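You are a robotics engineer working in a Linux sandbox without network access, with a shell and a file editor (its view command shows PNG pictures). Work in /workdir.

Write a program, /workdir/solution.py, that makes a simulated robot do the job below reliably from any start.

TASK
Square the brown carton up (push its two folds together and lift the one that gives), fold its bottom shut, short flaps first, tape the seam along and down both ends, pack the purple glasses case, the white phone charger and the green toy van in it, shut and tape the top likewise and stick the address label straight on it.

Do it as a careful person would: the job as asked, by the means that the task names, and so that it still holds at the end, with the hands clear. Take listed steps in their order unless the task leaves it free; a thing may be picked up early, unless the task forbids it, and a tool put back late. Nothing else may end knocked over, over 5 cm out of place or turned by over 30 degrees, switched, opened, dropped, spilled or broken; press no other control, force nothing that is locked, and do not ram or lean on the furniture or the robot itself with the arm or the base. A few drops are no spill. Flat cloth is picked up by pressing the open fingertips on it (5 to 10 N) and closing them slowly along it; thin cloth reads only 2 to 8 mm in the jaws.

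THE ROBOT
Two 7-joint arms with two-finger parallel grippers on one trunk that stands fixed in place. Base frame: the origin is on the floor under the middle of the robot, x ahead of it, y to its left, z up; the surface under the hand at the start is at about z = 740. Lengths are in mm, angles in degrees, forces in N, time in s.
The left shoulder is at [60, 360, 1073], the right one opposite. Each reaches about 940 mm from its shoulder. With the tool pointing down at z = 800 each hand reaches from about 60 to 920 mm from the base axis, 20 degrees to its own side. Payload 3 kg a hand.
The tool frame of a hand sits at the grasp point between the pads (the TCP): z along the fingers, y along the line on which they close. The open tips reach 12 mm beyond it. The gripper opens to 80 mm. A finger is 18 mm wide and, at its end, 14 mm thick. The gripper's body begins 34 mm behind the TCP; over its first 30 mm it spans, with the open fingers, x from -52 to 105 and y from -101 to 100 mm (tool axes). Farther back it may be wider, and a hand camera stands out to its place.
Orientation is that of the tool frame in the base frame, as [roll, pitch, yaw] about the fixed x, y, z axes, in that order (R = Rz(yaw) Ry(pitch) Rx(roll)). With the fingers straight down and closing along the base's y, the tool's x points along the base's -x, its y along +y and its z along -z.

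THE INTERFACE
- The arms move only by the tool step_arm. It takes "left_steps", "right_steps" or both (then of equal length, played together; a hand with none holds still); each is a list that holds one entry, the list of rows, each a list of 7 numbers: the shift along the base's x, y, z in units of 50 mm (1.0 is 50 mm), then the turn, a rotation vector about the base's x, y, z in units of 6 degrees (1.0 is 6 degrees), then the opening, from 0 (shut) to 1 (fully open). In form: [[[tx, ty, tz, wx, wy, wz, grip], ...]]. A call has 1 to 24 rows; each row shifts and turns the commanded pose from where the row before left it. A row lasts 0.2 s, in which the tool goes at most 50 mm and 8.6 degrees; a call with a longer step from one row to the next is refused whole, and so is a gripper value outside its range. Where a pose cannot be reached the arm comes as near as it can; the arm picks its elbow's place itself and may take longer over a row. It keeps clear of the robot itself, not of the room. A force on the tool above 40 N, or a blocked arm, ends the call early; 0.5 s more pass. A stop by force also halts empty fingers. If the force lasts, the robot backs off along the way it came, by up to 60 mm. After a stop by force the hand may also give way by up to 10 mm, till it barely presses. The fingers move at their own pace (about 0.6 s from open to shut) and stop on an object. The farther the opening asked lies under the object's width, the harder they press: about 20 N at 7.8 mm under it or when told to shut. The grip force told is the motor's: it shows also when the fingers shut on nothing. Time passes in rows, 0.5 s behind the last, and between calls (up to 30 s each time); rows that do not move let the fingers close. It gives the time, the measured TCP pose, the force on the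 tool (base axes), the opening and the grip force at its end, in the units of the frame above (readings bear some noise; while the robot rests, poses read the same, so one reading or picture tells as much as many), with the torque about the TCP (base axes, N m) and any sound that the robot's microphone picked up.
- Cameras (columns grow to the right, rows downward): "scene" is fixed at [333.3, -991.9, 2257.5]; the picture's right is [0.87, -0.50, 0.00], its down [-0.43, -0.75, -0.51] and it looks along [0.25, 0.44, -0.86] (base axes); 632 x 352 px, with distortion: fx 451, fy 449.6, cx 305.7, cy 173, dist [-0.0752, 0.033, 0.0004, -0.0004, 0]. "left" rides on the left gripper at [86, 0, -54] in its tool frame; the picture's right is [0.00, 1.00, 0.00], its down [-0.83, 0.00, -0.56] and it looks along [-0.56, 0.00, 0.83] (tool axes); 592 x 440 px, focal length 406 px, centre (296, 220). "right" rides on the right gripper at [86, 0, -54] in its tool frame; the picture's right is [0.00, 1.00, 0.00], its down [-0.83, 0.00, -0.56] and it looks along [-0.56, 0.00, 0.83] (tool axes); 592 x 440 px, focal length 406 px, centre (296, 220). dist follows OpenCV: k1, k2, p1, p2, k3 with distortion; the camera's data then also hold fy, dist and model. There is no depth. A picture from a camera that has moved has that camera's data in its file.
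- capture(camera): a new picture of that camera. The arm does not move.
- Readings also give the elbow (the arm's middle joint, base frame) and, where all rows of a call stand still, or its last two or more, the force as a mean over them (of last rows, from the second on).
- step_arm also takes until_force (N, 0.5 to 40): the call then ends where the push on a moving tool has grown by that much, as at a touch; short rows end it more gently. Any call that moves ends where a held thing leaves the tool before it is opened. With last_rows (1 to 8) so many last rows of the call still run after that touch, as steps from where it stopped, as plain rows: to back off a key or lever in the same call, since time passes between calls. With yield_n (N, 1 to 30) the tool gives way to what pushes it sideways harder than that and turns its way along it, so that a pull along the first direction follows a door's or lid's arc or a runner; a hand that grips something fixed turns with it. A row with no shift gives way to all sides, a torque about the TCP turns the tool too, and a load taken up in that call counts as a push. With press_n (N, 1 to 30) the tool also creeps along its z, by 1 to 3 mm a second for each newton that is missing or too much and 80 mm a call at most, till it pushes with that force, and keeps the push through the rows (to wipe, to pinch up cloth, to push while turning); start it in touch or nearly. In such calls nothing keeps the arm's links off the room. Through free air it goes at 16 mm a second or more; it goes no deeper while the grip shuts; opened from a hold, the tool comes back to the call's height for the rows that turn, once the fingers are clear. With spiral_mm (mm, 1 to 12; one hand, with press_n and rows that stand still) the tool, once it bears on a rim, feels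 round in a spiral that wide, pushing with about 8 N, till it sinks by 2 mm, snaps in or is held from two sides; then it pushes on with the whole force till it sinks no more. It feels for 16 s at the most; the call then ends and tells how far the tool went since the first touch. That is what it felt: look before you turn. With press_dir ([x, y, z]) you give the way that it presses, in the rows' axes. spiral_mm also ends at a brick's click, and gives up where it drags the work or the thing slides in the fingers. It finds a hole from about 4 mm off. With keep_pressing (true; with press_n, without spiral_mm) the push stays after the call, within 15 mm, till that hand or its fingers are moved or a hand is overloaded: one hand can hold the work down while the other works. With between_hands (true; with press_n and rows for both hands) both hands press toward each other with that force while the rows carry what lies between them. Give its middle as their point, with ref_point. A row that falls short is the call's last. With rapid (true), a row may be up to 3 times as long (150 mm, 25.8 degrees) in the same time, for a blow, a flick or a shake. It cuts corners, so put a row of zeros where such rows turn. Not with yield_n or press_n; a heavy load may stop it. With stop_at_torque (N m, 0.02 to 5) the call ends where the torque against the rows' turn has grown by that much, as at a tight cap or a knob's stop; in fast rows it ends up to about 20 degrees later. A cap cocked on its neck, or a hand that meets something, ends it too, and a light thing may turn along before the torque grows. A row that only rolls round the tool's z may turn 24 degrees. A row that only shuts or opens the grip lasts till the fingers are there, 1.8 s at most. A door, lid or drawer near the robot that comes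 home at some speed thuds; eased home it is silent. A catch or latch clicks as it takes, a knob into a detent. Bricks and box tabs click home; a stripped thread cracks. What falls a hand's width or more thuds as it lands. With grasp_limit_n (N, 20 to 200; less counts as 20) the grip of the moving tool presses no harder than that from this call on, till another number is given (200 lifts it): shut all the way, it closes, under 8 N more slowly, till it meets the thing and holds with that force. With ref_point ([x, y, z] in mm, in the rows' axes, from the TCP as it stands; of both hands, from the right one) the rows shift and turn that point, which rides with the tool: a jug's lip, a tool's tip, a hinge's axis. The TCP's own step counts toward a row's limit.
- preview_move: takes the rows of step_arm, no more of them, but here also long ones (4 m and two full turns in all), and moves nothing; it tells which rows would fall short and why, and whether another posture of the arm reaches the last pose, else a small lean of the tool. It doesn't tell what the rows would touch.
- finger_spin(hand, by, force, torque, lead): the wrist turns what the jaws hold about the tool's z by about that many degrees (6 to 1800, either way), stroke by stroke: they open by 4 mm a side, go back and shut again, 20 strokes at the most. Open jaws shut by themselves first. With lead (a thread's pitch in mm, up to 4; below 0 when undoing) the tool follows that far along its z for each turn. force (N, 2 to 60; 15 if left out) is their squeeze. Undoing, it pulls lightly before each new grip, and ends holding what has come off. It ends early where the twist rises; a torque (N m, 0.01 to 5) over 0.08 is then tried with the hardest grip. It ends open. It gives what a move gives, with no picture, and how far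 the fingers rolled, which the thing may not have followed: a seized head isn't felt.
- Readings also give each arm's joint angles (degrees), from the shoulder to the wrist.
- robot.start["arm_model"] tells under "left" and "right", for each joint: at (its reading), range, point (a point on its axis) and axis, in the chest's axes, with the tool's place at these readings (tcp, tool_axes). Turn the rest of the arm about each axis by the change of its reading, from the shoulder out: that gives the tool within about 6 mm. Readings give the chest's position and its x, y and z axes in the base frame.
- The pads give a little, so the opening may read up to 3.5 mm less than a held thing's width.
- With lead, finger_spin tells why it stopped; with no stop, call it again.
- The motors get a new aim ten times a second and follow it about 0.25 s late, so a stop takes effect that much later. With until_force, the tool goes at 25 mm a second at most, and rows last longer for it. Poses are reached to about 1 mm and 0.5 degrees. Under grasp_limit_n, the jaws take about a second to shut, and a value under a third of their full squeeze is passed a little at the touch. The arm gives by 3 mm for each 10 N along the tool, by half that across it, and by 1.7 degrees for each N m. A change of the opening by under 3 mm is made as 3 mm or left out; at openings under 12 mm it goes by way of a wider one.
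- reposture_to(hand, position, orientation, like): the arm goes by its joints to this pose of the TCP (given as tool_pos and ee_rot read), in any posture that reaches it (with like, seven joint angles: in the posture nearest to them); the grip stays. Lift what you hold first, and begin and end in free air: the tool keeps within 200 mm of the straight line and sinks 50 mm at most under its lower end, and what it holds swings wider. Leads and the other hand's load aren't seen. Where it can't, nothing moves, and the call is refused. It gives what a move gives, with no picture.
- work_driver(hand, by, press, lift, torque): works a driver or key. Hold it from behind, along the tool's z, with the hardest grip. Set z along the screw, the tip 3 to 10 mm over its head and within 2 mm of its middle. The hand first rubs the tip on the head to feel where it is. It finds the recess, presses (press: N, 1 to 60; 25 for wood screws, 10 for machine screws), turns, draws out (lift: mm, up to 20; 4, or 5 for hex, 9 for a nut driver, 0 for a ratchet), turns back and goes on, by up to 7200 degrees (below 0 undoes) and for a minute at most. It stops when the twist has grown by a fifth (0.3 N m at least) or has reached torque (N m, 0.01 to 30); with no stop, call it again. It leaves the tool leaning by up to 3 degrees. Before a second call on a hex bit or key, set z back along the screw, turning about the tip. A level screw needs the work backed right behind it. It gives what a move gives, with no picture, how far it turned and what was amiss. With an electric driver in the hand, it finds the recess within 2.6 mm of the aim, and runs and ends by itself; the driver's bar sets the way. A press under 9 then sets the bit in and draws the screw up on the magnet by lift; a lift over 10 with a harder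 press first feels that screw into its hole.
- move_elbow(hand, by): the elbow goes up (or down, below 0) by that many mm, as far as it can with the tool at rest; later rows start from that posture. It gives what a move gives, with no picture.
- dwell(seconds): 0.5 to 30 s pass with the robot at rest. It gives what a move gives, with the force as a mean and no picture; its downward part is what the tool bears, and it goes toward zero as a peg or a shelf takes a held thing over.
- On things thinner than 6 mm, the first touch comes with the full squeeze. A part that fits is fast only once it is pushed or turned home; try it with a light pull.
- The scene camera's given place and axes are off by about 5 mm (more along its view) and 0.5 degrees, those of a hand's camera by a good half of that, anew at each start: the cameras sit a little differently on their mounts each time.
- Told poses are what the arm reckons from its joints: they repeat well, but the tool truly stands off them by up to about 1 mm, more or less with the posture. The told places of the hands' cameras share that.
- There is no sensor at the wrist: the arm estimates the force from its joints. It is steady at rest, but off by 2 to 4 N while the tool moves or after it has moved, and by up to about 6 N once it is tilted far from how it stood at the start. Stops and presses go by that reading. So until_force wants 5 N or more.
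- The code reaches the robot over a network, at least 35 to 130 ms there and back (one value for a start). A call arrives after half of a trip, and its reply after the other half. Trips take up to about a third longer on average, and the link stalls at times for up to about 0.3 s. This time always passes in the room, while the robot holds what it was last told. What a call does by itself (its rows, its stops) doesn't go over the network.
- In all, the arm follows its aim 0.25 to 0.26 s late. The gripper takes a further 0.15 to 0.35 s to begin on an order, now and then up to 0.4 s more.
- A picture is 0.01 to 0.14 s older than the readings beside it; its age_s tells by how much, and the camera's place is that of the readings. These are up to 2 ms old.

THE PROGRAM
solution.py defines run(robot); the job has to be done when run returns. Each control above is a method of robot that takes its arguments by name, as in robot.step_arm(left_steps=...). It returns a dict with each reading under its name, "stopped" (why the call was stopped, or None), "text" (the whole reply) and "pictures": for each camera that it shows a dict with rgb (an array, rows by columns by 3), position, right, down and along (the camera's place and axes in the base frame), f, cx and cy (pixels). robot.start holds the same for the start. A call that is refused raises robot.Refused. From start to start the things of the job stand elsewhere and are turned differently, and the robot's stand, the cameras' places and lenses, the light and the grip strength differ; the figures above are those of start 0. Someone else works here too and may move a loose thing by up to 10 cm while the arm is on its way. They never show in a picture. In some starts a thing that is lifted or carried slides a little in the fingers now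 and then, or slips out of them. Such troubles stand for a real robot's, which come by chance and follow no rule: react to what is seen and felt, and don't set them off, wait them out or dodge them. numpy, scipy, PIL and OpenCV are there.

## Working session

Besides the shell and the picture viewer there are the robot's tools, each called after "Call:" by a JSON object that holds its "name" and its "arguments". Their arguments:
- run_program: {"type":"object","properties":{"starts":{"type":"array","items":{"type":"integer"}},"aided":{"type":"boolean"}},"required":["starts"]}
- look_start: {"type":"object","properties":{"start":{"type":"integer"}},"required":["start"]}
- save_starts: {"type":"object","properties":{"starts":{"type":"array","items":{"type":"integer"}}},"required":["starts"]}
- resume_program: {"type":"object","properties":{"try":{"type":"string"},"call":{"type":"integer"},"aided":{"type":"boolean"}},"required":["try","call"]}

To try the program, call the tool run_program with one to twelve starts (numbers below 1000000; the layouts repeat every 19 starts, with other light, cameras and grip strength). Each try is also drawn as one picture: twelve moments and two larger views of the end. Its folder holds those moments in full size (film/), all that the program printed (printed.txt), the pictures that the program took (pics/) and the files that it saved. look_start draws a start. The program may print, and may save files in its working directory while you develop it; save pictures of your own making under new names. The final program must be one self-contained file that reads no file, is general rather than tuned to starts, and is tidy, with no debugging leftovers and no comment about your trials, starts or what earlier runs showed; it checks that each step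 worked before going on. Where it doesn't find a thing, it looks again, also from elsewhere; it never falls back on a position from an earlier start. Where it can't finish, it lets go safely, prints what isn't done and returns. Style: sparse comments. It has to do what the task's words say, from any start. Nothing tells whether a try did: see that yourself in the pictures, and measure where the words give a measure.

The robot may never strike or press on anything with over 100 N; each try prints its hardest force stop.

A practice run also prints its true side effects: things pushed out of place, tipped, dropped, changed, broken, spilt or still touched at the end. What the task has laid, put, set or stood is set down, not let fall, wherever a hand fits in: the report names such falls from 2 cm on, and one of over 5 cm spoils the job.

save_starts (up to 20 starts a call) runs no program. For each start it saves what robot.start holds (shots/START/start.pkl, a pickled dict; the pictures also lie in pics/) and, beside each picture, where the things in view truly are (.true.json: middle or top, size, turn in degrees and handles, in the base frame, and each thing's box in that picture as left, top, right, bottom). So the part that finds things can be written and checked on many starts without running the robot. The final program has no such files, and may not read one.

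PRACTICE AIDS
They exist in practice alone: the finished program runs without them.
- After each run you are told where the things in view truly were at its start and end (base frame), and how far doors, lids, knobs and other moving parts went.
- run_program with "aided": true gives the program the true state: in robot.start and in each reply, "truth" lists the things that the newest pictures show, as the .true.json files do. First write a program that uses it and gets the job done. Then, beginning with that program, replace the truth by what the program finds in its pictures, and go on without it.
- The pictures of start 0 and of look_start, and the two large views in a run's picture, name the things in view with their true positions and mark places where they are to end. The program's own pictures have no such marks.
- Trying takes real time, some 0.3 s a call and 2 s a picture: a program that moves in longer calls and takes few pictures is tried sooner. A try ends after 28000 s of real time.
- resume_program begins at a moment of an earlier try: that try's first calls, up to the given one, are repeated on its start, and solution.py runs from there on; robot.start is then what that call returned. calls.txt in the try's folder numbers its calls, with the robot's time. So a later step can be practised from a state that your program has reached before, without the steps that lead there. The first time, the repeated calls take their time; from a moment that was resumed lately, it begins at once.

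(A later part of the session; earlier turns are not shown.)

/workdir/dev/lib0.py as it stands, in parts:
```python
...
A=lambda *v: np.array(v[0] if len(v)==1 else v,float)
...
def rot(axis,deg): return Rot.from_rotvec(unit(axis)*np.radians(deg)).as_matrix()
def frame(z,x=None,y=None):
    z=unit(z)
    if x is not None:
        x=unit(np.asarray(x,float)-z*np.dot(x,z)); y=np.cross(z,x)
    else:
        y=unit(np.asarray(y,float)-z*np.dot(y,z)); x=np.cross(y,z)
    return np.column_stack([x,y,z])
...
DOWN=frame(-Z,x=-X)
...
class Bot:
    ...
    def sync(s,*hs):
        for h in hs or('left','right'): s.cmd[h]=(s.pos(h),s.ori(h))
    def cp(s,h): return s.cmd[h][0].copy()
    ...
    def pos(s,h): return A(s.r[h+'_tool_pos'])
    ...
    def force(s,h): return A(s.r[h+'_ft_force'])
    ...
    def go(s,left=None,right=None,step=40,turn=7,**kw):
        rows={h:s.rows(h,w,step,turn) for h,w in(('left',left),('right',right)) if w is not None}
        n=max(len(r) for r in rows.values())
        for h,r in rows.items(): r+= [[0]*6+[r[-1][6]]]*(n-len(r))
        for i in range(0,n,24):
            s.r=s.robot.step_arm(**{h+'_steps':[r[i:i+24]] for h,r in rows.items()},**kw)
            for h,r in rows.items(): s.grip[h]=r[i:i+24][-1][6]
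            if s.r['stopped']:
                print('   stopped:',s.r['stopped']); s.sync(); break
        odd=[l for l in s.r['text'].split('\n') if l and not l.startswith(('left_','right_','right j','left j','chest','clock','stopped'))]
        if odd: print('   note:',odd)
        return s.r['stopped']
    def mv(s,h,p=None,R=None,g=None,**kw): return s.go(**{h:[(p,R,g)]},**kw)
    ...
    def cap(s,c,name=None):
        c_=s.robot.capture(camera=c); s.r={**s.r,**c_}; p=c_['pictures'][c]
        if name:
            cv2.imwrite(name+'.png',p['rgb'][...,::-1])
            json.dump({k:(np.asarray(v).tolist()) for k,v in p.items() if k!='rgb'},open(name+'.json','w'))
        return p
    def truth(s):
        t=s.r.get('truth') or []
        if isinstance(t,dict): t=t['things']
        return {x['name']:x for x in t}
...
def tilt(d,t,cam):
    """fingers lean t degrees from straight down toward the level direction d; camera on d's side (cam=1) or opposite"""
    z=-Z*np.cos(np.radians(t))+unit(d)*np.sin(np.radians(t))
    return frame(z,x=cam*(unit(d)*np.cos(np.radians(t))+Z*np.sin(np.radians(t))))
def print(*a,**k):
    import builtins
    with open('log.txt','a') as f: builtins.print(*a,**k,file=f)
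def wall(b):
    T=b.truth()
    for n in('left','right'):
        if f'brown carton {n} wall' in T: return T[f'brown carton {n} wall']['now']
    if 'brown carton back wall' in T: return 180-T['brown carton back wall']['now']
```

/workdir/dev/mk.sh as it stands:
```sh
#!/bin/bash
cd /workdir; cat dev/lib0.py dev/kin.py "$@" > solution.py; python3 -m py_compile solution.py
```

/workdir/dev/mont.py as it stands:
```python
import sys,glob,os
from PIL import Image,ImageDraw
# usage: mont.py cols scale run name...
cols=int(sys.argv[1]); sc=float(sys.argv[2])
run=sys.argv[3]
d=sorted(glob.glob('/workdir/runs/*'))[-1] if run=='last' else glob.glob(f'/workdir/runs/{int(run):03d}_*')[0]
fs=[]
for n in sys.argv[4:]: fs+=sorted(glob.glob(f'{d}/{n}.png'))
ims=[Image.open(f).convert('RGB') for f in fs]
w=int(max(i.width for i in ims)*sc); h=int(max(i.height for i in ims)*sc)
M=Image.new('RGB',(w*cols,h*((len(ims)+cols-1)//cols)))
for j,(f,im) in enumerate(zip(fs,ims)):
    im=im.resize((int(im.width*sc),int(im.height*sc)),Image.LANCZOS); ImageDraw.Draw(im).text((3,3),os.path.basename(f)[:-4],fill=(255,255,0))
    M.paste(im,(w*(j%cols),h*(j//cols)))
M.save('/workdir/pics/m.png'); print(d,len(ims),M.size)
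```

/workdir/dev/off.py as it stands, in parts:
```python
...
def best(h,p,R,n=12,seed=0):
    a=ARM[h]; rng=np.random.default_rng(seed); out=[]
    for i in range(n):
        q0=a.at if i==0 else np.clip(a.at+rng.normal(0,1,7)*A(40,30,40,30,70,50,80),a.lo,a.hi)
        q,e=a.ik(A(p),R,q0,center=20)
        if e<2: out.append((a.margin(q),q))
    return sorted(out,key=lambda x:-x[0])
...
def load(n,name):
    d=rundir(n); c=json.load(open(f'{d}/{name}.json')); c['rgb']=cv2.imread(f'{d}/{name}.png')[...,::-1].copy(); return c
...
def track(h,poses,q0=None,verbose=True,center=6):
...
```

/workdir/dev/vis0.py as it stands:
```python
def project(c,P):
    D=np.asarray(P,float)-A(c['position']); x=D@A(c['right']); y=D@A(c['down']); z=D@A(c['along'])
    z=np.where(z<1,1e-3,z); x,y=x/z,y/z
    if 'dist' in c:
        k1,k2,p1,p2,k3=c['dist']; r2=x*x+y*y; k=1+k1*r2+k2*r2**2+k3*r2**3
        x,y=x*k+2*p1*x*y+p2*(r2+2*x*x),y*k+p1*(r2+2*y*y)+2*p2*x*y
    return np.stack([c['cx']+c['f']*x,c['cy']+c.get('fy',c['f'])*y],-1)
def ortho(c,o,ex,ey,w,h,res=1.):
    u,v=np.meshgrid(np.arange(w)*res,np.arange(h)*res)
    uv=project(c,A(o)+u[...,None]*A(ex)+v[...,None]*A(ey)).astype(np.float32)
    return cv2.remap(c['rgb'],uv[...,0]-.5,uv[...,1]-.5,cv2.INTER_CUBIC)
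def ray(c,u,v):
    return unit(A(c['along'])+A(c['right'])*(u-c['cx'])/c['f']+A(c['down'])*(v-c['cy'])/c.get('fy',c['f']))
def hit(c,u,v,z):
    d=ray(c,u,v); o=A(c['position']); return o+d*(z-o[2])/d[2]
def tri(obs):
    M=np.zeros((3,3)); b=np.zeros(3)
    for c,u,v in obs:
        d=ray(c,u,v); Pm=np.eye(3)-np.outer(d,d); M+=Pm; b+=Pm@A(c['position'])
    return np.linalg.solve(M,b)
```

View /workdir/start0/pics/000_scene.png

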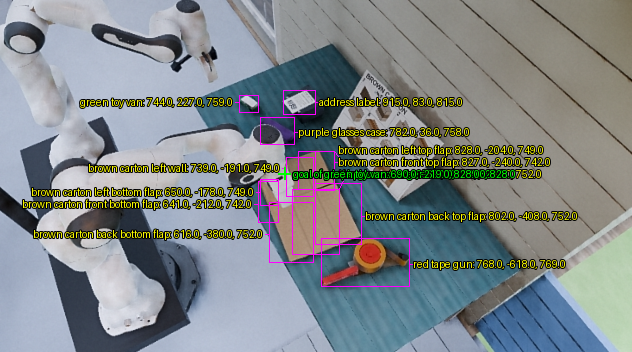

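View /workdir/runs/012_start2/film.png

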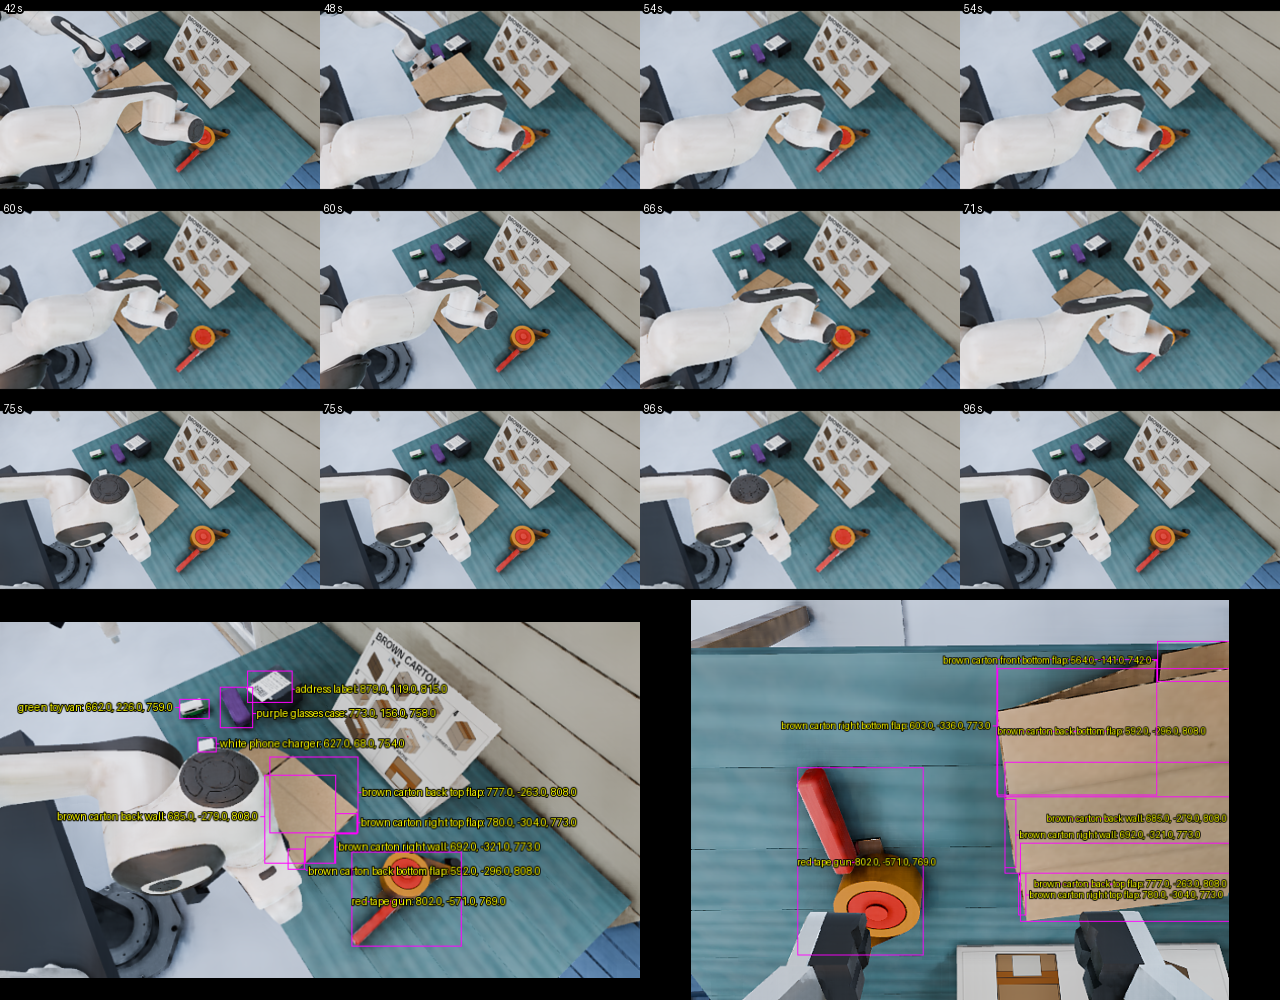

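```bash
cd /workdir; sed -n '/^def run/,$p' runs/013_start2/solution.py; sed -n '/^def run/,$p' runs/012_start2/solution.py; sed -n '/^def run/,$p' runs/010_start2/solution.py; cat runs/010_start2/log.txt | cut -c1-150
```

```text
def run(robot):
    b=Bot(robot); I=b.truth()['brown carton inside']
    u=rot(Z,I['yaw'])@X; w=np.cross(Z,u)
    F=A(I['top'])+44.5*w-120*u; F[2]=743.5
    K=A(-9,0,12)
    def P(c,R,g=None): return (c-R@K,R,g)
    RL=tilt(u,8,-1); RR=tilt(-u,8,-1)
    G=F+410*u+6*Z
    b.go(left=[P(F-10*u+120*Z,RL,60)],right=[P(G+10*u+120*Z,RR,60)])
    b.go(left=[P(F-10*u,RL)],right=[P(G+10*u,RR)],step=15); fs(b)
    b.go(left=[P(F+15*u,RL)],right=[P(G-15*u,RR)],step=3); fs(b,'squeeze')
    for th,pre in [(6,15),(10,13),(15,9),(20,7)]:
        t=np.radians(th); G=F+(240+170*np.cos(t))*u+170*np.sin(t)*Z
        b.go(left=[P(F+pre*u,RL)],right=[P(G-pre*u,RR)],step=3); fs(b,th)
    C=(F+G)/2; e=np.degrees(np.arctan2(G[2]-F[2],(G-F)@u))
    def hold(c,r,t,th,pre,e=0,k=K):
        Q=rot(-u,r)@rot(w,e); d=Q@u; h=diag(th)/2-pre
        L=Q@tilt(u,t,-1); R=Q@tilt(-u,t,-1)
        return (c-d*h-L@k,L),(c+d*h-R@k,R)
    def do(*a,step=12,**k):
        l,r=hold(*a,**k); b.go(left=[l],right=[r],step=step,turn=4); fs(b,a[1:])
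    def at(z): return A(C[0],C[1],z)
    do(at(830),0,20,20,7); do(at(870),0,45,20,7); b.cap('scene','a0')
    do(at(880),30,60,20,7); do(at(895),60,75,20,7); do(at(890),90,80,20,7); b.cap('scene','a1')
    for th in (40,60,90): do(at(882),90,80,th,3,step=6)
    b.cap('scene','a2')
    for th in (110,130,150): do(at(882),90,80,th,3,step=6)
    b.cap('scene','a3')
    do(at(875),90,80,150,3)
    for th in (130,110,90,70,50,30): do(at(875),90,80,th,0,step=6)
    b.cap('scene','a4')
def run(robot):
    b=Bot(robot)
    def ang():
        T=b.truth()
        for n in('left','right'):
            if f'brown carton {n} wall' in T: return T[f'brown carton {n} wall']['now']
    u=rot(Z,-85)@X; w=np.cross(Z,u)
    fs(b)
    cr=b.pos('right')+b.ori('right')@A(9,0,12); RR=b.ori('right')
    t0=np.radians(ang())
    def at(th): t=np.radians(th); return cr+u*170*(np.cos(t)-np.cos(t0))+Z*170*(np.sin(t)-np.sin(t0))
    b.go(right=[(at(90)-RR@A(9,0,12),RR)],step=6); fs(b,90)
    b.go(left=[(b.cp('left')-60*u+30*Z,),((550,300,1050),DOWN)],step=20); fs(b,'l')
    for th in (100,110,120,130):
        b.go(right=[(at(th)-RR@A(9,0,12),RR)],step=6); fs(b,th)
    b.cap('scene','a0')
    for th in (120,110,100,90,80):
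        b.go(right=[(at(th)+(120-th)*.3*Z-RR@A(9,0,12),RR)],step=6); fs(b,th)
    b.go(right=[(b.cp('right')+30*Z,)],step=6); fs(b,'free')
    b.go(right=[((550,-450,1050),DOWN)]); b.cap('scene','a1'); fs(b,'free')
    b.r=robot.dwell(seconds=20); fs(b,'free')
def run(robot):
    b=Bot(robot)
    def ang(): return b.truth()['brown carton left wall']['now']
    u=rot(Z,-85)@X; w=np.cross(Z,u)
    cl=b.pos('left')+b.ori('left')@A(9,0,12); cr=b.pos('right')+b.ori('right')@A(9,0,12)
    t0=np.radians(5.9)
    for th,tL,tR,rel in [(10,8,10,4),(15,15,10,8),(22,25,15,12),(30,35,20,14),(40,45,25,15),(50,48,30,15),(60,48,35,15),(68,48,40,15)]:
        t=np.radians(th); RL=tilt(u,tL,1); RR=tilt(-u,tR,1)
        l=cl-rel*u; l[2]=max(cl[2],741+18*np.sin(np.radians(tL)))
        r=cr+u*170*(np.cos(t)-np.cos(t0))+Z*170*(np.sin(t)-np.sin(t0))+rel*u*.8
        b.go(left=[(l-RL@A(9,0,12),RL)],right=[(r-RR@A(9,0,12),RR)],step=4,turn=2); fs(b,th)
        if th in(30,50,68): b.cap('scene','a%d'%th)
    for th in (60,50,40,30):
        t=np.radians(th)
        r=cr+u*170*(np.cos(t)-np.cos(t0))+Z*170*(np.sin(t)-np.sin(t0))+rel*u*.8
        b.go(right=[(r-RR@A(9,0,12),RR)],step=6,turn=2); fs(b,th)
10 L [666.  -59.4 754.6] [-1.7 22.9  4.7] R [ 697.7 -485.9  782.8] [  1.7 -22.    2.6] bbf=0 btf=0 bw=170.3 fbf=0.3 ftf=0 lbf=0 ltf=0 lw=9.7 in[632.0,
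15 L [664.2 -57.1 754.4] [ 0.3 14.   0.8] R [ 697.3 -482.   797.2] [  0.1 -15.2   2.4] bbf=0 btf=0 bw=165.2 fbf=0.5 ftf=0 lbf=0 ltf=0 lw=14.8 in[630.0
22 L [663.2 -54.9 755.4] [ 0.2  9.3 -1. ] R [ 697.3 -475.9  814.6] [ 0.7 -9.2  1.8] bbf=0 btf=0 bw=157.7 fbf=0.5 ftf=0 lbf=0 ltf=0 lw=22.3 in[631.0, -
30 L [662.2 -53.1 755.5] [ 1.   6.7 -2. ] R [ 697.1 -465.9  834.7] [-1.8 -6.1  1.5] bbf=0 btf=0 bw=149.3 fbf=0.5 ftf=0 lbf=0 ltf=0 lw=30.7 in[630.0, -
40 L [662.2 -52.5 758.6] [2.4 4.2 3.9] R [ 695.6 -450.4  857.8] [-0.6 -4.2  4.1] bbf=0 btf=0 bw=138.1 fbf=0.5 ftf=0 lbf=0 ltf=0 lw=41.9 rbf=-0 in[630.
50 L [662.8 -53.2 761.1] [ 1.3  3.9 10.5] R [ 693.7 -430.2  879. ] [-0.1 -4.8  4.7] bbf=0 btf=0 bw=126.7 fbf=0.5 ftf=0 lbf=0 ltf=0 lw=53.3 rbf=-0 in[6
60 L [662.7 -53.1 761.1] [ 1.7  3.8 10.1] R [ 691.8 -406.6  895.4] [-0.9 -5.8  5.6] bbf=0 btf=0 bw=116.5 fbf=0.5 ftf=0 lbf=0 ltf=0 lw=63.5 rbf=-0 rtf=
68 L [662.8 -53.2 761.1] [1.8 3.3 9.8] R [ 689.7 -385.5  905.8] [-0.5 -4.  10.6] bbf=0 btf=0 bw=108.1 fbf=0.5 ftf=0 lbf=0 ltf=0 lw=71.9 rbf=-0 rtf=-0 
60 L [662.8 -53.4 760.9] [2.  3.8 9.8] R [ 691.6 -406.6  895. ] [-1.4 -3.9  9.9] bbf=0 btf=0 bw=116.2 fbf=0.5 ftf=0 lbf=0 ltf=0 lw=63.8 rbf=-0 in[631.
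50 L [662.8 -53.5 761. ] [2.1 3.8 9.7] R [ 694.  -430.5  877.4] [ 0.  -4.1  7.7] bbf=0 btf=0 bw=126.3 fbf=0.5 ftf=0 lbf=0 ltf=0 lw=53.7 rbf=-0 in[631.
40 L [662.8 -53.6 760.9] [1.5 3.7 9.9] R [ 695.9 -451.7  855.6] [ 0.3 -4.7  5.1] bbf=0 btf=0 bw=136.6 fbf=0.5 ftf=0 lbf=0 ltf=0 lw=43.4 rbf=-0 in[631.
30 L [662.8 -53.6 760.9] [ 1.9  3.6 10. ] R [ 697.5 -468.7  830.8] [ 0.8 -3.3  3.6] bbf=0 btf=0 bw=146.8 fbf=0.5 ftf=-0 lbf=0 ltf=0 lw=33.2 rbf=-0 in[
```

```bash
cd /workdir; ls runs/00[2-5]*/ pics | head -100
```

```text
pics:
m.png
m0.png
m1.png

runs/002_start9/:
calls.txt
film
film.png
pics
printed.txt
solution.py
v0.json
v0.png

runs/003_start9/:
calls.txt
film
film.png
pics
printed.txt
solution.py
v0.json
v0.png
v1.json
v1.png
v10.json
v10.png
v11.json
v11.png
v2.json
v2.png
v3.json
v3.png
v4.json
v4.png
v5.json
v5.png
v6.json
v6.png
v7.json
v7.png
v8.json
v8.png
v9.json
v9.png
w0.json
w0.png
w1.json
w1.png
w2.json
w2.png
w3.json
w3.png

runs/004_start9/:
calls.txt
film
film.png
pics
printed.txt
solution.py
v0.json
v0.png
v1.json
v1.png
v2.json
v2.png
v3.json
v3.png
v4.json
v4.png
v5.json
v5.png
v6.json
v6.png
v7.json
v7.png
v8.json
v8.png

runs/005_start9/:
calls.txt
film
film.png
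pics
printed.txt
r.json
r.png
solution.py
v0.json
v0.png
v1.json
v1.png
v2.json
v2.png
v3.json
v3.png
```

```bash
cd /workdir; python3 dev/mont.py 4 0.6 3 'v?' 'v1?' 'w?'; cp pics/m.png pics/m0.png;  python3 dev/mont.py 3 0.75 4 'v?'; cp pics/m.png pics/m1.png
```

```text
/workdir/runs/003_start9 16 (1420, 1056)
/workdir/runs/004_start9 9 (1332, 990)
```

View /workdir/pics/m0.png

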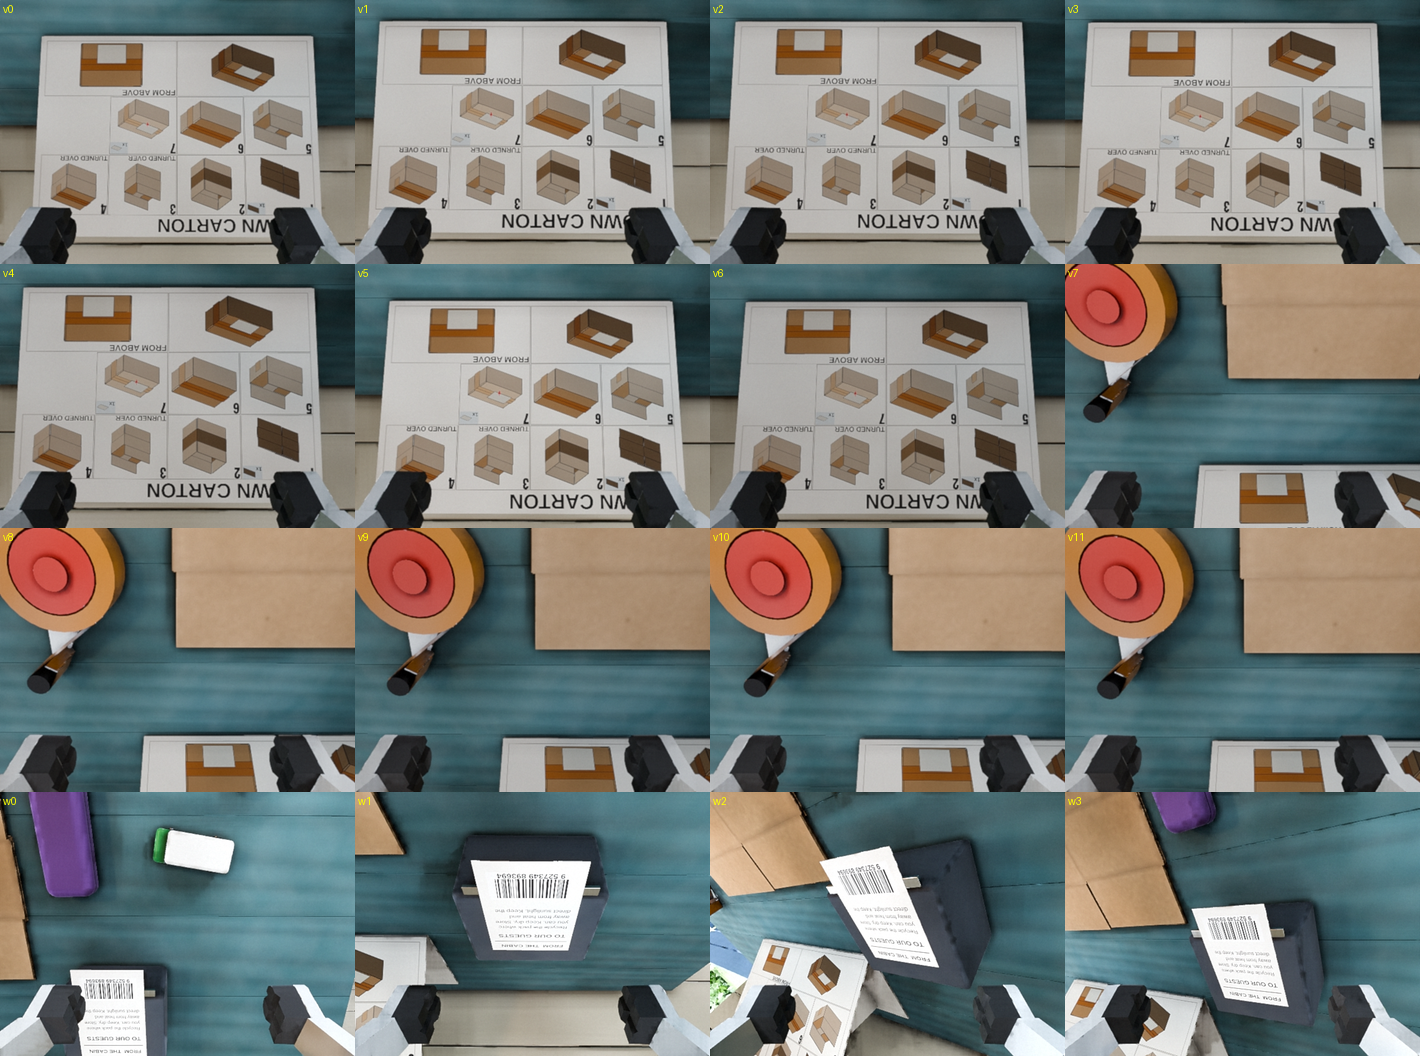

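View /workdir/pics/m1.png

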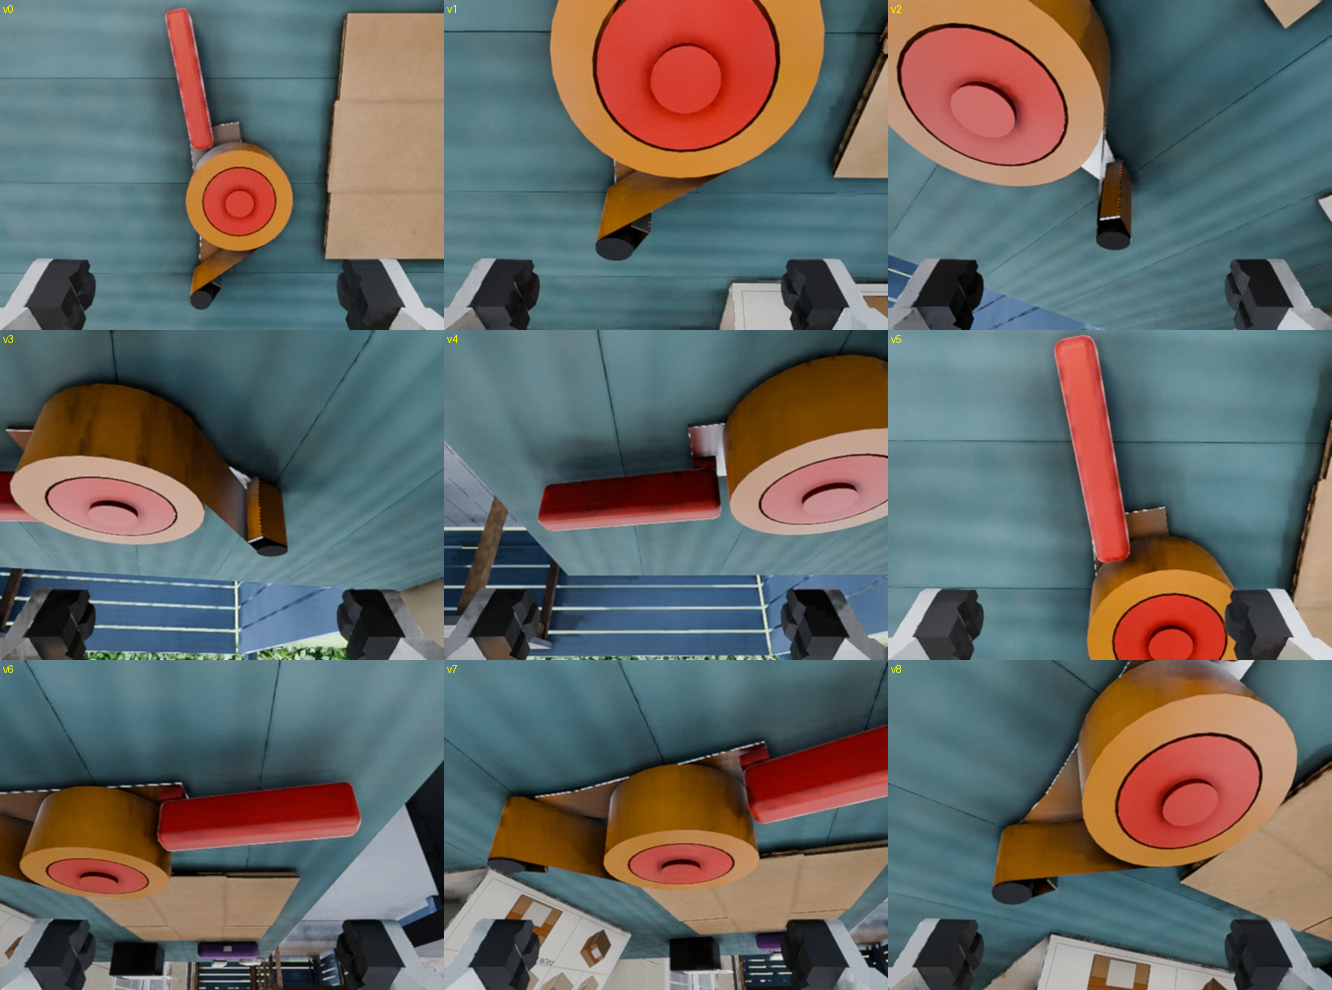

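```bash
cd /workdir; cat > /tmp/t.py <<'E'
exec(open('/workdir/dev/off.py').read())
u=rot(Z,-85)@X; w=np.cross(Z,u)
for sx in (1,-1):
  for p in [(570,-250,800),(650,-200,800),(600,-100,800)]:
    print(sx,p)
    def ori(a): return frame(w*np.cos(np.radians(a))-Z*np.sin(np.radians(a)),x=sx*u)
    track('right',[(A(p)+A(-50,0,120),ori(60)),(A(p),ori(42)),(A(720,-200,990),ori(90))])
    print('  best',[ (int(m),np.round(q).astype(int).tolist()) for m,q in best('right',p,ori(42))[:2]])
import json,glob
for s in range(19):
    T={}
    for f in glob.glob(f'shots/{s}/pics/*.true.json'):
        d=json.load(open(f)); d=d['things'] if isinstance(d,dict) else d
        for t in d: T[t['name']]=t
    def g(n): 
        t=T.get(n); 
        return '-' if t is None else '%4d,%4d/%4d'%(*(t.get('centre') or t.get('top'))[:2],t.get('yaw',0))
    print(s,*[k+':'+g(n) for k,n in [('in','brown carton inside'),('gun','red tape gun'),('lab','address label'),('case','purple glasses case'),('chg','white phone charger'),('van','green toy van')]])
E
python3 /tmp/t.py
```

```text
1 (570, -250, 800)
r [ 520. -250.  920.] [ -5   2   7 148 -86  -1  -7] err 0 margin 26
r [ 570. -250.  800.] [ -24   29   32  135 -160   31   61] err 0 margin 4
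r [ 720. -200.  990.] [-16  32  36  92 -21  63 -69] err 0 margin 67
  best [(10, [117, -58, -117, 140, -153, 46, 20]), (10, [118, -56, -118, 139, -153, 45, 23])]
1 (650, -200, 800)
r [ 600. -200.  920.] [  9  12   1 137 -60   3 -26] err 0 margin 36
r [ 650. -200.  800.] [  -5   35   18  117 -151   23   58] err 0 margin 13
r [ 720. -200.  990.] [ -7  29  24  93 -13  61 -74] err 0 margin 70
  best [(19, [-40, 52, 52, 122, -145, 37, 27]), (19, [-43, 55, 55, 123, -145, 40, 23])]
1 (600, -100, 800)
r [ 550. -100.  920.] [ 13  11  10 136 -68  11  -8] err 0 margin 38
r [ 600. -100.  800.] [  15   32   11  121 -137   27   59] err 0 margin 27
r [ 720. -200.  990.] [-10  30  28  92 -16  62 -72] err 0 margin 69
  best [(28, [-5, 36, 30, 123, -136, 34, 48]), (27, [3, 34, 23, 122, -136, 31, 52])]
-1 (570, -250, 800)
r [ 520. -250.  920.] [-79  -6  95 159   1  -9 101] err 0 margin 15
r [ 570. -250.  800.] [-145  -28  163  143   13  -22   95] err 88 margin 1
r [ 720. -200.  990.] [-119  -45  118   90   42   70   75] err 0 margin 44
  best [(8, [-83, -72, 116, 137, 155, 36, 5]), (8, [-44, 38, 50, 137, -156, 36, -135])]
-1 (650, -200, 800)
r [ 600. -200.  920.] [ 51  14 -34 143  -3  -3 108] err 0 margin 11
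r [ 650. -200.  800.] [ 29  41  -7 129  18 -33  91] err 24 margin 0
r [ 720. -200.  990.] [ 51  36 -47  92  28  65  82] err 0 margin 37
  best [(18, [-28, 43, 40, 120, -146, 31, -141]), (17, [-92, -75, 117, 119, 147, 29, 13])]
-1 (600, -100, 800)
r [ 550. -100.  920.] [ 90  20 -56 143  21   0 104] err 0 margin 15
r [ 600. -100.  800.] [ 52  43 -14 127  39 -31  89] err 22 margin 2
r [ 720. -200.  990.] [ 57  41 -55  91  35  67  79] err 0 margin 40
  best [(26, [22, 32, 3, 120, -138, 24, -117]), (22, [99, 75, -61, 118, 142, 18, 26])]
0 in: 690,-219/ -98 gun: 768,-618/  -8 lab: 915,  83/ -87 case: 782,  36/ 115 chg: 649,  32/  61 van: 744, 227/ 109
1 in: 709,-237/ -80 gun:- lab: 860,  94/-101 case: 601,  -3/-114 chg: 724, 218/  82 van: 729,  80/-132
2 in: 628,-192/ -85 gun:- lab: 879, 119/ -81 case: 773, 156/ -98 chg: 628,  61/ -18 van: 662, 226/ -12
3 in: 690,-185/ -90 gun:- lab: 875,  55/ -90 case: 772,  22/  69 chg: 627,  19/-128 van: 809, 180/  50
4 in: 624,-215/ -89 gun:- lab: 815, 106/-102 case: 645,  13/  10 chg: 663, 119/-102 van: 670, 193/-166
5 in: 690,-185/ -90 gun:- lab: 875,  55/ -90 case: 750, 209/ 165 chg: 586,  60/ -84 van: 751, -32/   0
6 in: 690,-285/ -90 gun:- lab: 875, -45/ -90 case: 706, -63/-179 chg: 687,  76/ 103 van: 788,  75/  22
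7 in: 682,-203/-107 gun:- lab: 907,  40/-121 case: 629,  53/ 166 chg: 634, 162/-127 van: 776, 132/   7
8 in: 707,-183/-110 gun:- lab: 894,  23/ -81 case: 655,  12/  13 chg: 642, 143/  14 van: 785, 108/  24
9 in: 690,-185/ -90 gun: 749,-596/  10 lab: 875,  55/ -90 case: 675,   5/   2 chg: 598, 195/ 123 van: 699, 145/ -99
10 in: 696,-234/ -81 gun:- lab: 888, 115/ -76 case: 644,  -7/  17 chg: 675, 161/ 162 van: 782,  77/  70
11 in: 654,-120/-100 gun:- lab: 885,  97/ -96 case: 647,  77/  -8 chg: 618, 172/ -45 van: 703, 211/ -92
12 in: 626,-218/ -92 gun:- lab: 864,  43/ -73 case: 660, -13/  12 chg: 681,  91/ 157 van: 654, 221/-148
13 in: 693,-164/-111 gun:- lab: 797, 100/ -96 case: 659,  89/ 126 chg: 743, 290/ -79 van: 632, 232/-151
14 in: 642,-123/ -85 gun:- lab: 952, 202/-100 case: 726, 109/ -27 chg: 753, 244/-110 van: 836, 256/  99
15 in: 690,-235/ -90 gun:- lab: 875,   5/ -90 case: 675, -45/   2 chg: 695,  33/   5 van: 696, 146/ 132
16 in: 653,-246/ -64 gun:- lab: 843,  54/-120 case: 657, -10/ -11 chg: 638, 228/  46 van: 722, 131/   5
17 in: 690,-285/ -90 gun: 749,-696/  10 lab: 875, -45/ -90 case: 737, 104/-166 chg: 680, -72/-105 van: 781, -38/  -8
18 in: 658,-272/ -80 gun:- lab: 892,  65/ -90 case: 759, -33/  22 chg: 594, -55/  34 van: 735, 140/  68
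```

```bash
cd /workdir; python3 - <<'E'
import json,glob
T={}
for f in glob.glob('shots/9/pics/*.true.json'):
    d=json.load(open(f)); d=d['things'] if isinstance(d,dict) else d
    for t in d: T[t['name']]=t
for n,t in T.items(): print({k:v for k,v in t.items() if k not in('box',)})
E
```

```text
{'name': 'brown carton', 'centre': [735.0, -185.0, 742.0], 'size': [240.0, 101.0, 4.0], 'yaw': -90.0, 'tilt': 0, 'foot_top_z': [740.0, 743.0]}
{'name': 'purple glasses case', 'centre': [675.0, 5.0, 758.0], 'size': [150.0, 54.0, 36.0], 'yaw': 2.0, 'tilt': 0, 'foot_top_z': [740.0, 776.0]}
{'name': 'brown carton inside', 'top': [690.0, -185.0, 828.0], 'size': [228.0, 158.0], 'yaw': -90.0}
{'name': 'white phone charger', 'centre': [598.0, 195.0, 754.0], 'size': [46.0, 68.0, 28.0], 'yaw': 123.0, 'tilt': 0, 'foot_top_z': [740.0, 768.0]}
{'name': 'green toy van', 'centre': [699.0, 145.0, 759.0], 'size': [84.0, 39.0, 38.0], 'yaw': -99.0, 'tilt': 0, 'foot_top_z': [740.0, 778.0]}
{'name': 'address label', 'centre': [875.0, 55.0, 815.0], 'size': [76.0, 114.0, 0.0], 'yaw': -90.0, 'tilt': 0, 'foot_top_z': [814.0, 816.0]}
{'name': 'brown carton back bottom flap', 'centre': [641.0, -355.0, 752.0], 'handles': [[606.0, -394.0, 752.0]], 'moves': 'turns', 'axis': [0.0, -1.0, 0.0], 'pivot': [684.0, -355.0, 752.0], 'now': 0.0, 'shut_open': [90.0, 0.0]}
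{'name': 'brown carton right bottom flap', 'centre': [645.0, -390.0, 745.0], 'handles': [[610.0, -363.0, 744.0]], 'moves': 'turns', 'axis': [0.0, 1.0, -0.03], 'pivot': [688.0, -390.0, 745.0], 'now': -0.0, 'shut_open': [90.0, 0.0]}
{'name': 'brown carton back wall', 'centre': [735.0, -355.0, 752.0], 'moves': 'turns', 'axis': [-1.0, 0.0, 0.0], 'pivot': [735.0, -475.0, 750.0], 'now': 178.0, 'shut_open': [90.0, 0.0]}
{'name': 'brown carton right wall', 'centre': [735.0, -391.0, 745.0], 'moves': 'turns', 'axis': [-1.0, 0.0, 0.0], 'pivot': [735.0, -305.0, 743.0], 'now': 2.0, 'shut_open': [90.0, 0.0]}
{'name': 'brown carton front bottom flap', 'centre': [641.0, -185.0, 742.0], 'handles': [[606.0, -146.0, 742.0]], 'moves': 'turns', 'axis': [0.0, 1.0, 0.0], 'pivot': [684.0, -185.0, 742.0], 'now': 0.0, 'shut_open': [90.0, 0.0]}
{'name': 'brown carton left bottom flap', 'centre': [645.0, -150.0, 749.0], 'handles': [[610.0, -177.0, 750.0]], 'moves': 'turns', 'axis': [0.0, -1.0, 0.03], 'pivot': [688.0, -150.0, 749.0], 'now': 0.0, 'shut_open': [90.0, 0.0]}
{'name': 'brown carton back top flap', 'centre': [829.0, -355.0, 752.0], 'handles': [[863.0, -355.0, 752.0]], 'moves': 'turns', 'axis': [0.0, 1.0, 0.0], 'pivot': [786.0, -355.0, 752.0], 'now': 0.0, 'shut_open': [90.0, 0.0]}
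{'name': 'brown carton right top flap', 'centre': [825.0, -390.0, 745.0], 'handles': [[860.0, -390.0, 745.0]], 'moves': 'turns', 'axis': [0.0, -1.0, 0.03], 'pivot': [782.0, -390.0, 745.0], 'now': -0.0, 'shut_open': [90.0, 0.0]}
{'name': 'red tape gun', 'centre': [749.0, -596.0, 769.0], 'size': [307.0, 125.0, 58.0], 'yaw': 10.0, 'tilt': 0, 'foot_top_z': [740.0, 798.0], 'handles': [[660.0, -630.0, 769.0]]}
{'name': 'brown carton left wall', 'centre': [735.0, -150.0, 749.0], 'moves': 'turns', 'axis': [-1.0, 0.0, 0.0], 'pivot': [735.0, -235.0, 750.0], 'now': 2.0, 'shut_open': [90.0, 0.0]}
```

```bash
cd /workdir; python3 - <<'E'
s=open('dev/lib0.py').read()
s=s.replace("""        rows={h:s.rows(h,w,step,turn) for h,w in(('left',left),('right',right)) if w is not None}
""","""        if left is not None and right is not None and len(left)==len(right):
            rows={'left':[],'right':[]}
            for l,r in zip(left,right):
                keep=dict(s.cmd); n=max(len(s.rows('left',[l],step,turn)),len(s.rows('right',[r],step,turn))); s.cmd=keep
                for h,w in(('left',l),('right',r)):
                    w=(list(w)+[None]*3)[:3]
                    if w[2] is None and rows[h]: w[2]=rows[h][-1][6]*80
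                    rows[h]+=s.rows(h,[(*w,n)],step,turn)
        else: rows={h:s.rows(h,w,step,turn) for h,w in(('left',left),('right',right)) if w is not None}
""")
s=s.replace("""        if odd: print('   note:',odd)
""","""        odd=[l for l in odd if not l.startswith('stops so far')]
        if odd: print('   note:',odd)
        if any('out of reach' in l for l in odd): s.sync()
""")
s+='''
def ang(b,*names):
    T=b.truth(); return ' '.join(''.join(w[0] for w in n.split()[2:])+'=%.0f'%t['now'] for n,t in sorted(T.items()) if 'now' in t and 'flap' in n and abs(t['now'])>1.5)+' W=%s'%wall(b)
def ff(b,tag=''):
    I=b.truth().get('brown carton inside',{})
    print(tag,'L',b.pos('left').round().astype(int),b.force('left').round(1),'R',b.pos('right').round().astype(int),b.force('right').round(1),ang(b),'in',I.get('top'),I.get('yaw'))
def sind(a): return np.sin(np.radians(a))
def cosd(a): return np.cos(np.radians(a))
'''
open('dev/lib0.py','w').write(s)
E
cat > dev/e1.py <<'E'
def run(robot):
    b=Bot(robot); I=b.truth()['brown carton inside']
    u=rot(Z,I['yaw'])@X; w=np.cross(Z,u)
    F=A(I['top'])+44.5*w-120*u; F[2]=743.5
    b.mv('left',(675,5,900),DOWN,80); b.mv('left',(675,5,760)); b.go(left=[(None,None,0,4)])
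    b.go(left=[((675,5,830),),((660,270,830),),((660,270,761),)]); b.go(left=[(None,None,80,4),((660,270,900),None,80)])
    K=A(-9,0,12)
    def P(c,R,g=None): return (c-R@K,R,g)
    RL=tilt(u,8,-1); RR=tilt(-u,8,-1)
    G=F+410*u+6*Z
    b.go(left=[P(F-10*u+120*Z,RL,60)],right=[P(G+10*u+120*Z,RR,60)])
    b.go(left=[P(F-10*u,RL)],right=[P(G+10*u,RR)],step=15); ff(b)
    b.go(left=[P(F+15*u,RL)],right=[P(G-15*u,RR)],step=3); ff(b,'squeeze')
    def arc(th): return F+(240+170*cosd(th))*u+170*sind(th)*Z
    def seq(S,step):
        b.go(left=[P(F+pre*u+max(0,t-8)*.05*Z,tilt(u,t,-1)) for th,pre,t in S],right=[P(arc(th)-pre*u,RR) for th,pre,t in S],step=step); ff(b,S[-1])
    seq([(6,15,8),(10,13,8),(15,9,8),(20,7,8)],3)
    seq([(30,5,12),(40,4,15),(50,3,20)],8)
    seq([(40,3,20),(30,2,20),(20,0,20),(15,-5,20)],8)
    b.go(right=[(b.cp('right')+20*u,)],step=8); ff(b,'free')
    b.cap('scene','a0')
E
dev/mk.sh dev/e1.py
```

```text
(no output)
```

Call:
{"name": "run_program", "arguments": {"starts": [9], "aided": true}}

```text
start 9: the program ran to its end; ended at 33 s after 13 calls; force stops 0; side effects: none; picture: runs/015_start9/film.png
truly, at the start (base frame, mm): brown carton middle [735.0, -185.0, 742.0], turned -90.0 degrees; purple glasses case middle [675.0, 5.0, 758.0], turned 2.0 degrees; brown carton inside top [690.0, -185.0, 828.0], turned -90.0 degrees; white phone charger middle [598.0, 195.0, 754.0], turned 123.0 degrees; green toy van middle [699.0, 145.0, 759.0], turned -99.0 degrees; address label middle [875.0, 55.0, 815.0], turned -90.0 degrees; brown carton back bottom flap middle [641.0, -355.0, 752.0], turned to 0.0 degrees (shut 90.0, open 0.0); brown carton right bottom flap middle [645.0, -390.0, 745.0], turned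 to -0.0 degrees (shut 90.0, open 0.0); brown carton back wall middle [735.0, -355.0, 752.0], turned to 178.0 degrees (shut 90.0, open 0.0); brown carton right wall middle [735.0, -391.0, 745.0], turned to 2.0 degrees (shut 90.0, open 0.0); brown carton front bottom flap middle [641.0, -185.0, 742.0], turned to 0.0 degrees (shut 90.0, open 0.0); brown carton left bottom flap middle [645.0, -150.0, 749.0], turned to 0.0 degrees (shut 90.0, open 0.0); brown carton back top flap middle [829.0, -355.0, 752.0], turned to 0.0 degrees (shut 90.0, open 0.0); brown carton right top flap middle [825.0, -390.0, 745.0], turned to -0.0 degrees (shut 90.0, open 0.0); red tape gun middle [749.0, -596.0, 769.0], turned 10.0 degrees; brown carton left wall middle [735.0, -150.0, 749.0], turned to 2.0 degrees (shut 90.0, open 0.0)
truly, at the end (base frame, mm): brown carton middle [736.0, -185.0, 742.0], turned -90.0 degrees; purple glasses case middle [660.0, 270.0, 758.0], turned 2.0 degrees; white phone charger middle [598.0, 195.0, 754.0], turned 123.0 degrees; green toy van middle [699.0, 145.0, 759.0], turned -99.0 degrees; address label middle [875.0, 55.0, 815.0], turned -90.0 degrees; red tape gun middle [749.0, -596.0, 769.0], turned 10.0 degrees; brown carton left wall middle [736.0, -148.0, 763.0], turned to 12.1 degrees (shut 90.0, open 0.0); brown carton right wall middle [737.0, -389.0, 760.0], turned to 12.1 degrees (shut 90.0, open 0.0); brown carton left bottom flap middle [646.0, -148.0, 763.0], turned to 0.0 degrees (shut 90.0, open 0.0); brown carton left top flap middle [826.0, -147.0, 763.0], turned to 0.0 degrees (shut 90.0, open 0.0); brown carton right bottom flap middle [647.0, -389.0, 760.0], turned to -0.0 degrees (shut 90.0, open 0.0); brown carton right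 top flap middle [827.0, -388.0, 760.0], turned to -0.0 degrees (shut 90.0, open 0.0); brown carton back wall middle [737.0, -351.0, 781.0], turned to 167.9 degrees (shut 90.0, open 0.0); brown carton front bottom flap middle [642.0, -185.0, 742.0], turned to 0.1 degrees (shut 90.0, open 0.0); brown carton front top flap middle [830.0, -185.0, 742.0], turned to 0.0 degrees (shut 90.0, open 0.0); brown carton back bottom flap middle [643.0, -351.0, 781.0], turned to 0.0 degrees (shut 90.0, open 0.0)
truly, parts that move: brown carton back bottom flap turns from 90 (shut) to 0 (open) degrees: 0 at the start, 0 to 0 on the way, 0 at the end; brown carton right bottom flap turns from 90 (shut) to 0 (open) degrees: -0 at the start, -0 to -0 on the way, -0 at the end; brown carton back wall turns from 90 (shut) to 0 (open) degrees: 178 at the start, 128.9 to 178 on the way, 167.9 at the end; brown carton right wall turns from 90 (shut) to 0 (open) degrees: 2 at the start, 2 to 51.1 on the way, 12.1 at the end; brown carton front bottom flap turns from 90 (shut) to 0 (open) degrees: 0 at the start, 0 to 0.1 on the way, 0.1 at the end; brown carton left bottom flap turns from 90 (shut) to 0 (open) degrees: 0 at the start, 0 to 0 on the way, 0 at the end; brown carton back top flap turns from 90 (shut) to 0 (open) degrees: 0 at the start, 0 to 0 on the way, 0 at the end; brown carton right top flap turns from 90 (shut) to 0 (open) degrees: -0 at the start, -0 to -0 on the way, -0 at the end
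```

```bash
cd /workdir; dev/lg; cat $(ls -d runs/* | tail -1)/calls.txt | tail -8
```

```text
 L [735 -44 754] [-1.3 -1.5  0.7] R [ 734 -495  761] [0.5 0.7 2. ]  W=2.0 in [690.0, -185.0, 828.0] -90.0
squeeze L [739 -56 754] [ 1.5 25.1  2.1] R [ 734 -485  762] [  0.3 -25.5   2. ]  W=2.4 in [695.0, -186.0, 828.0] -90.0
(20, 7, 8) L [737 -55 754] [ 1.2 11.3  1.1] R [ 734 -475  814] [  0.6 -11.3   3. ]  W=20.5 in [693.0, -186.0, 829.0] -90.0
(50, 3, 20) L [736 -52 754] [0.5 3.2 1.7] R [ 735 -424  886] [ 1.1 -5.3  2.7]  W=51.1 in [692.0, -187.0, 830.0] -90.0
(15, -5, 20) L [734 -49 754] [-1.7 -4.6  3.9] R [ 734 -484  798] [1.5 0.4 1.9]  W=12.1 in [692.0, -185.0, 828.0] -90.0
free L [734 -49 754] [-1.7 -3.9  3.7] R [ 734 -504  798] [ 0.1 -0.3  2. ]  W=12.1 in [692.0, -185.0, 828.0] -90.0
6 14.9 s step_arm
7 17.9 s step_arm
8 20.3 s step_arm
9 24.5 s step_arm
10 27.6 s step_arm
11 31.2 s step_arm
12 32.4 s step_arm
13 32.6 s capture
```

```bash
cd /workdir; cat > dev/e1.py <<'E'
def run(robot):
    b=Bot(robot)
    u=-Y; w=X; F=A(735,-65,743.5)
    K=A(-9,0,12)
    def P(c,R,g=None): return (c-R@K,R,g)
    RR=tilt(-u,8,-1)
    def arc(th): return F+(240+170*cosd(th))*u+170*sind(th)*Z
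    def seq(S,step):
        b.go(left=[P(F+pre*u+.6*Z,tilt(u,t,-1)) for th,pre,t in S],right=[P(arc(th)-pre*u,RR) for th,pre,t in S],step=step); ff(b,S[-1])
    seq([(60,3,30),(70,3,38),(75,3,40)],8)
    seq([(60,2,40),(45,1,30),(30,0,20)],10)
    seq([(25,-2,20),(20,-8,20),(20,-25,20)],10)
    b.go(left=[(b.cp('left')+100*Z,),((560,200,1050),rot(Z,-90)@DOWN)],right=[(b.cp('right')+100*Z,),((580,-300,950),frame(-Z,x=u))]); ff(b,'free')
    th=wall(b); H=F+(170*cosd(th)+45)*u+(170*sind(th)+2)*Z-50*w
    def ori(a): return frame(w*cosd(a)-Z*sind(a),x=u)
    a=45; R=ori(a); m=-w*sind(a)-Z*cosd(a)
    p=H-72*w-14*Z-25*m
    b.go(right=[(p-50*w+80*Z,R,50),(p-45*w,)]); ff(b,'pre')
    b.go(right=[(p,)],step=10); ff(b,'in')
    g=H-70*R[:,2]
    b.go(right=[(g,R,0,5),(None,None,0,3)],step=10); ff(b,'pinch'); print(b.r['right_finger_gap'],b.r['right_grasp_force']); b.cap('scene','a1')
    end=A(750,-200,0)
    for r in (20,45,60,75,90):
        t=np.radians(r); R=ori(max(r,a))
        h=H*(1-r/90)+end*r/90; h[2]=742+185*np.sin(t)+66*np.cos(t)+(8 if r<90 else 6)
        b.go(right=[(h-70*R[:,2],R)],step=20,turn=5); ff(b,r)
    b.cap('scene','a2'); b.cap('left','b1'); b.cap('right','b2'); ff(b)
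    for n,t in b.truth().items():
        if 'bottom flap' in n: print(n[13:],t['pivot'],t['axis'],t['now'])
E
dev/mk.sh dev/e1.py
```

```text
(no output)
```

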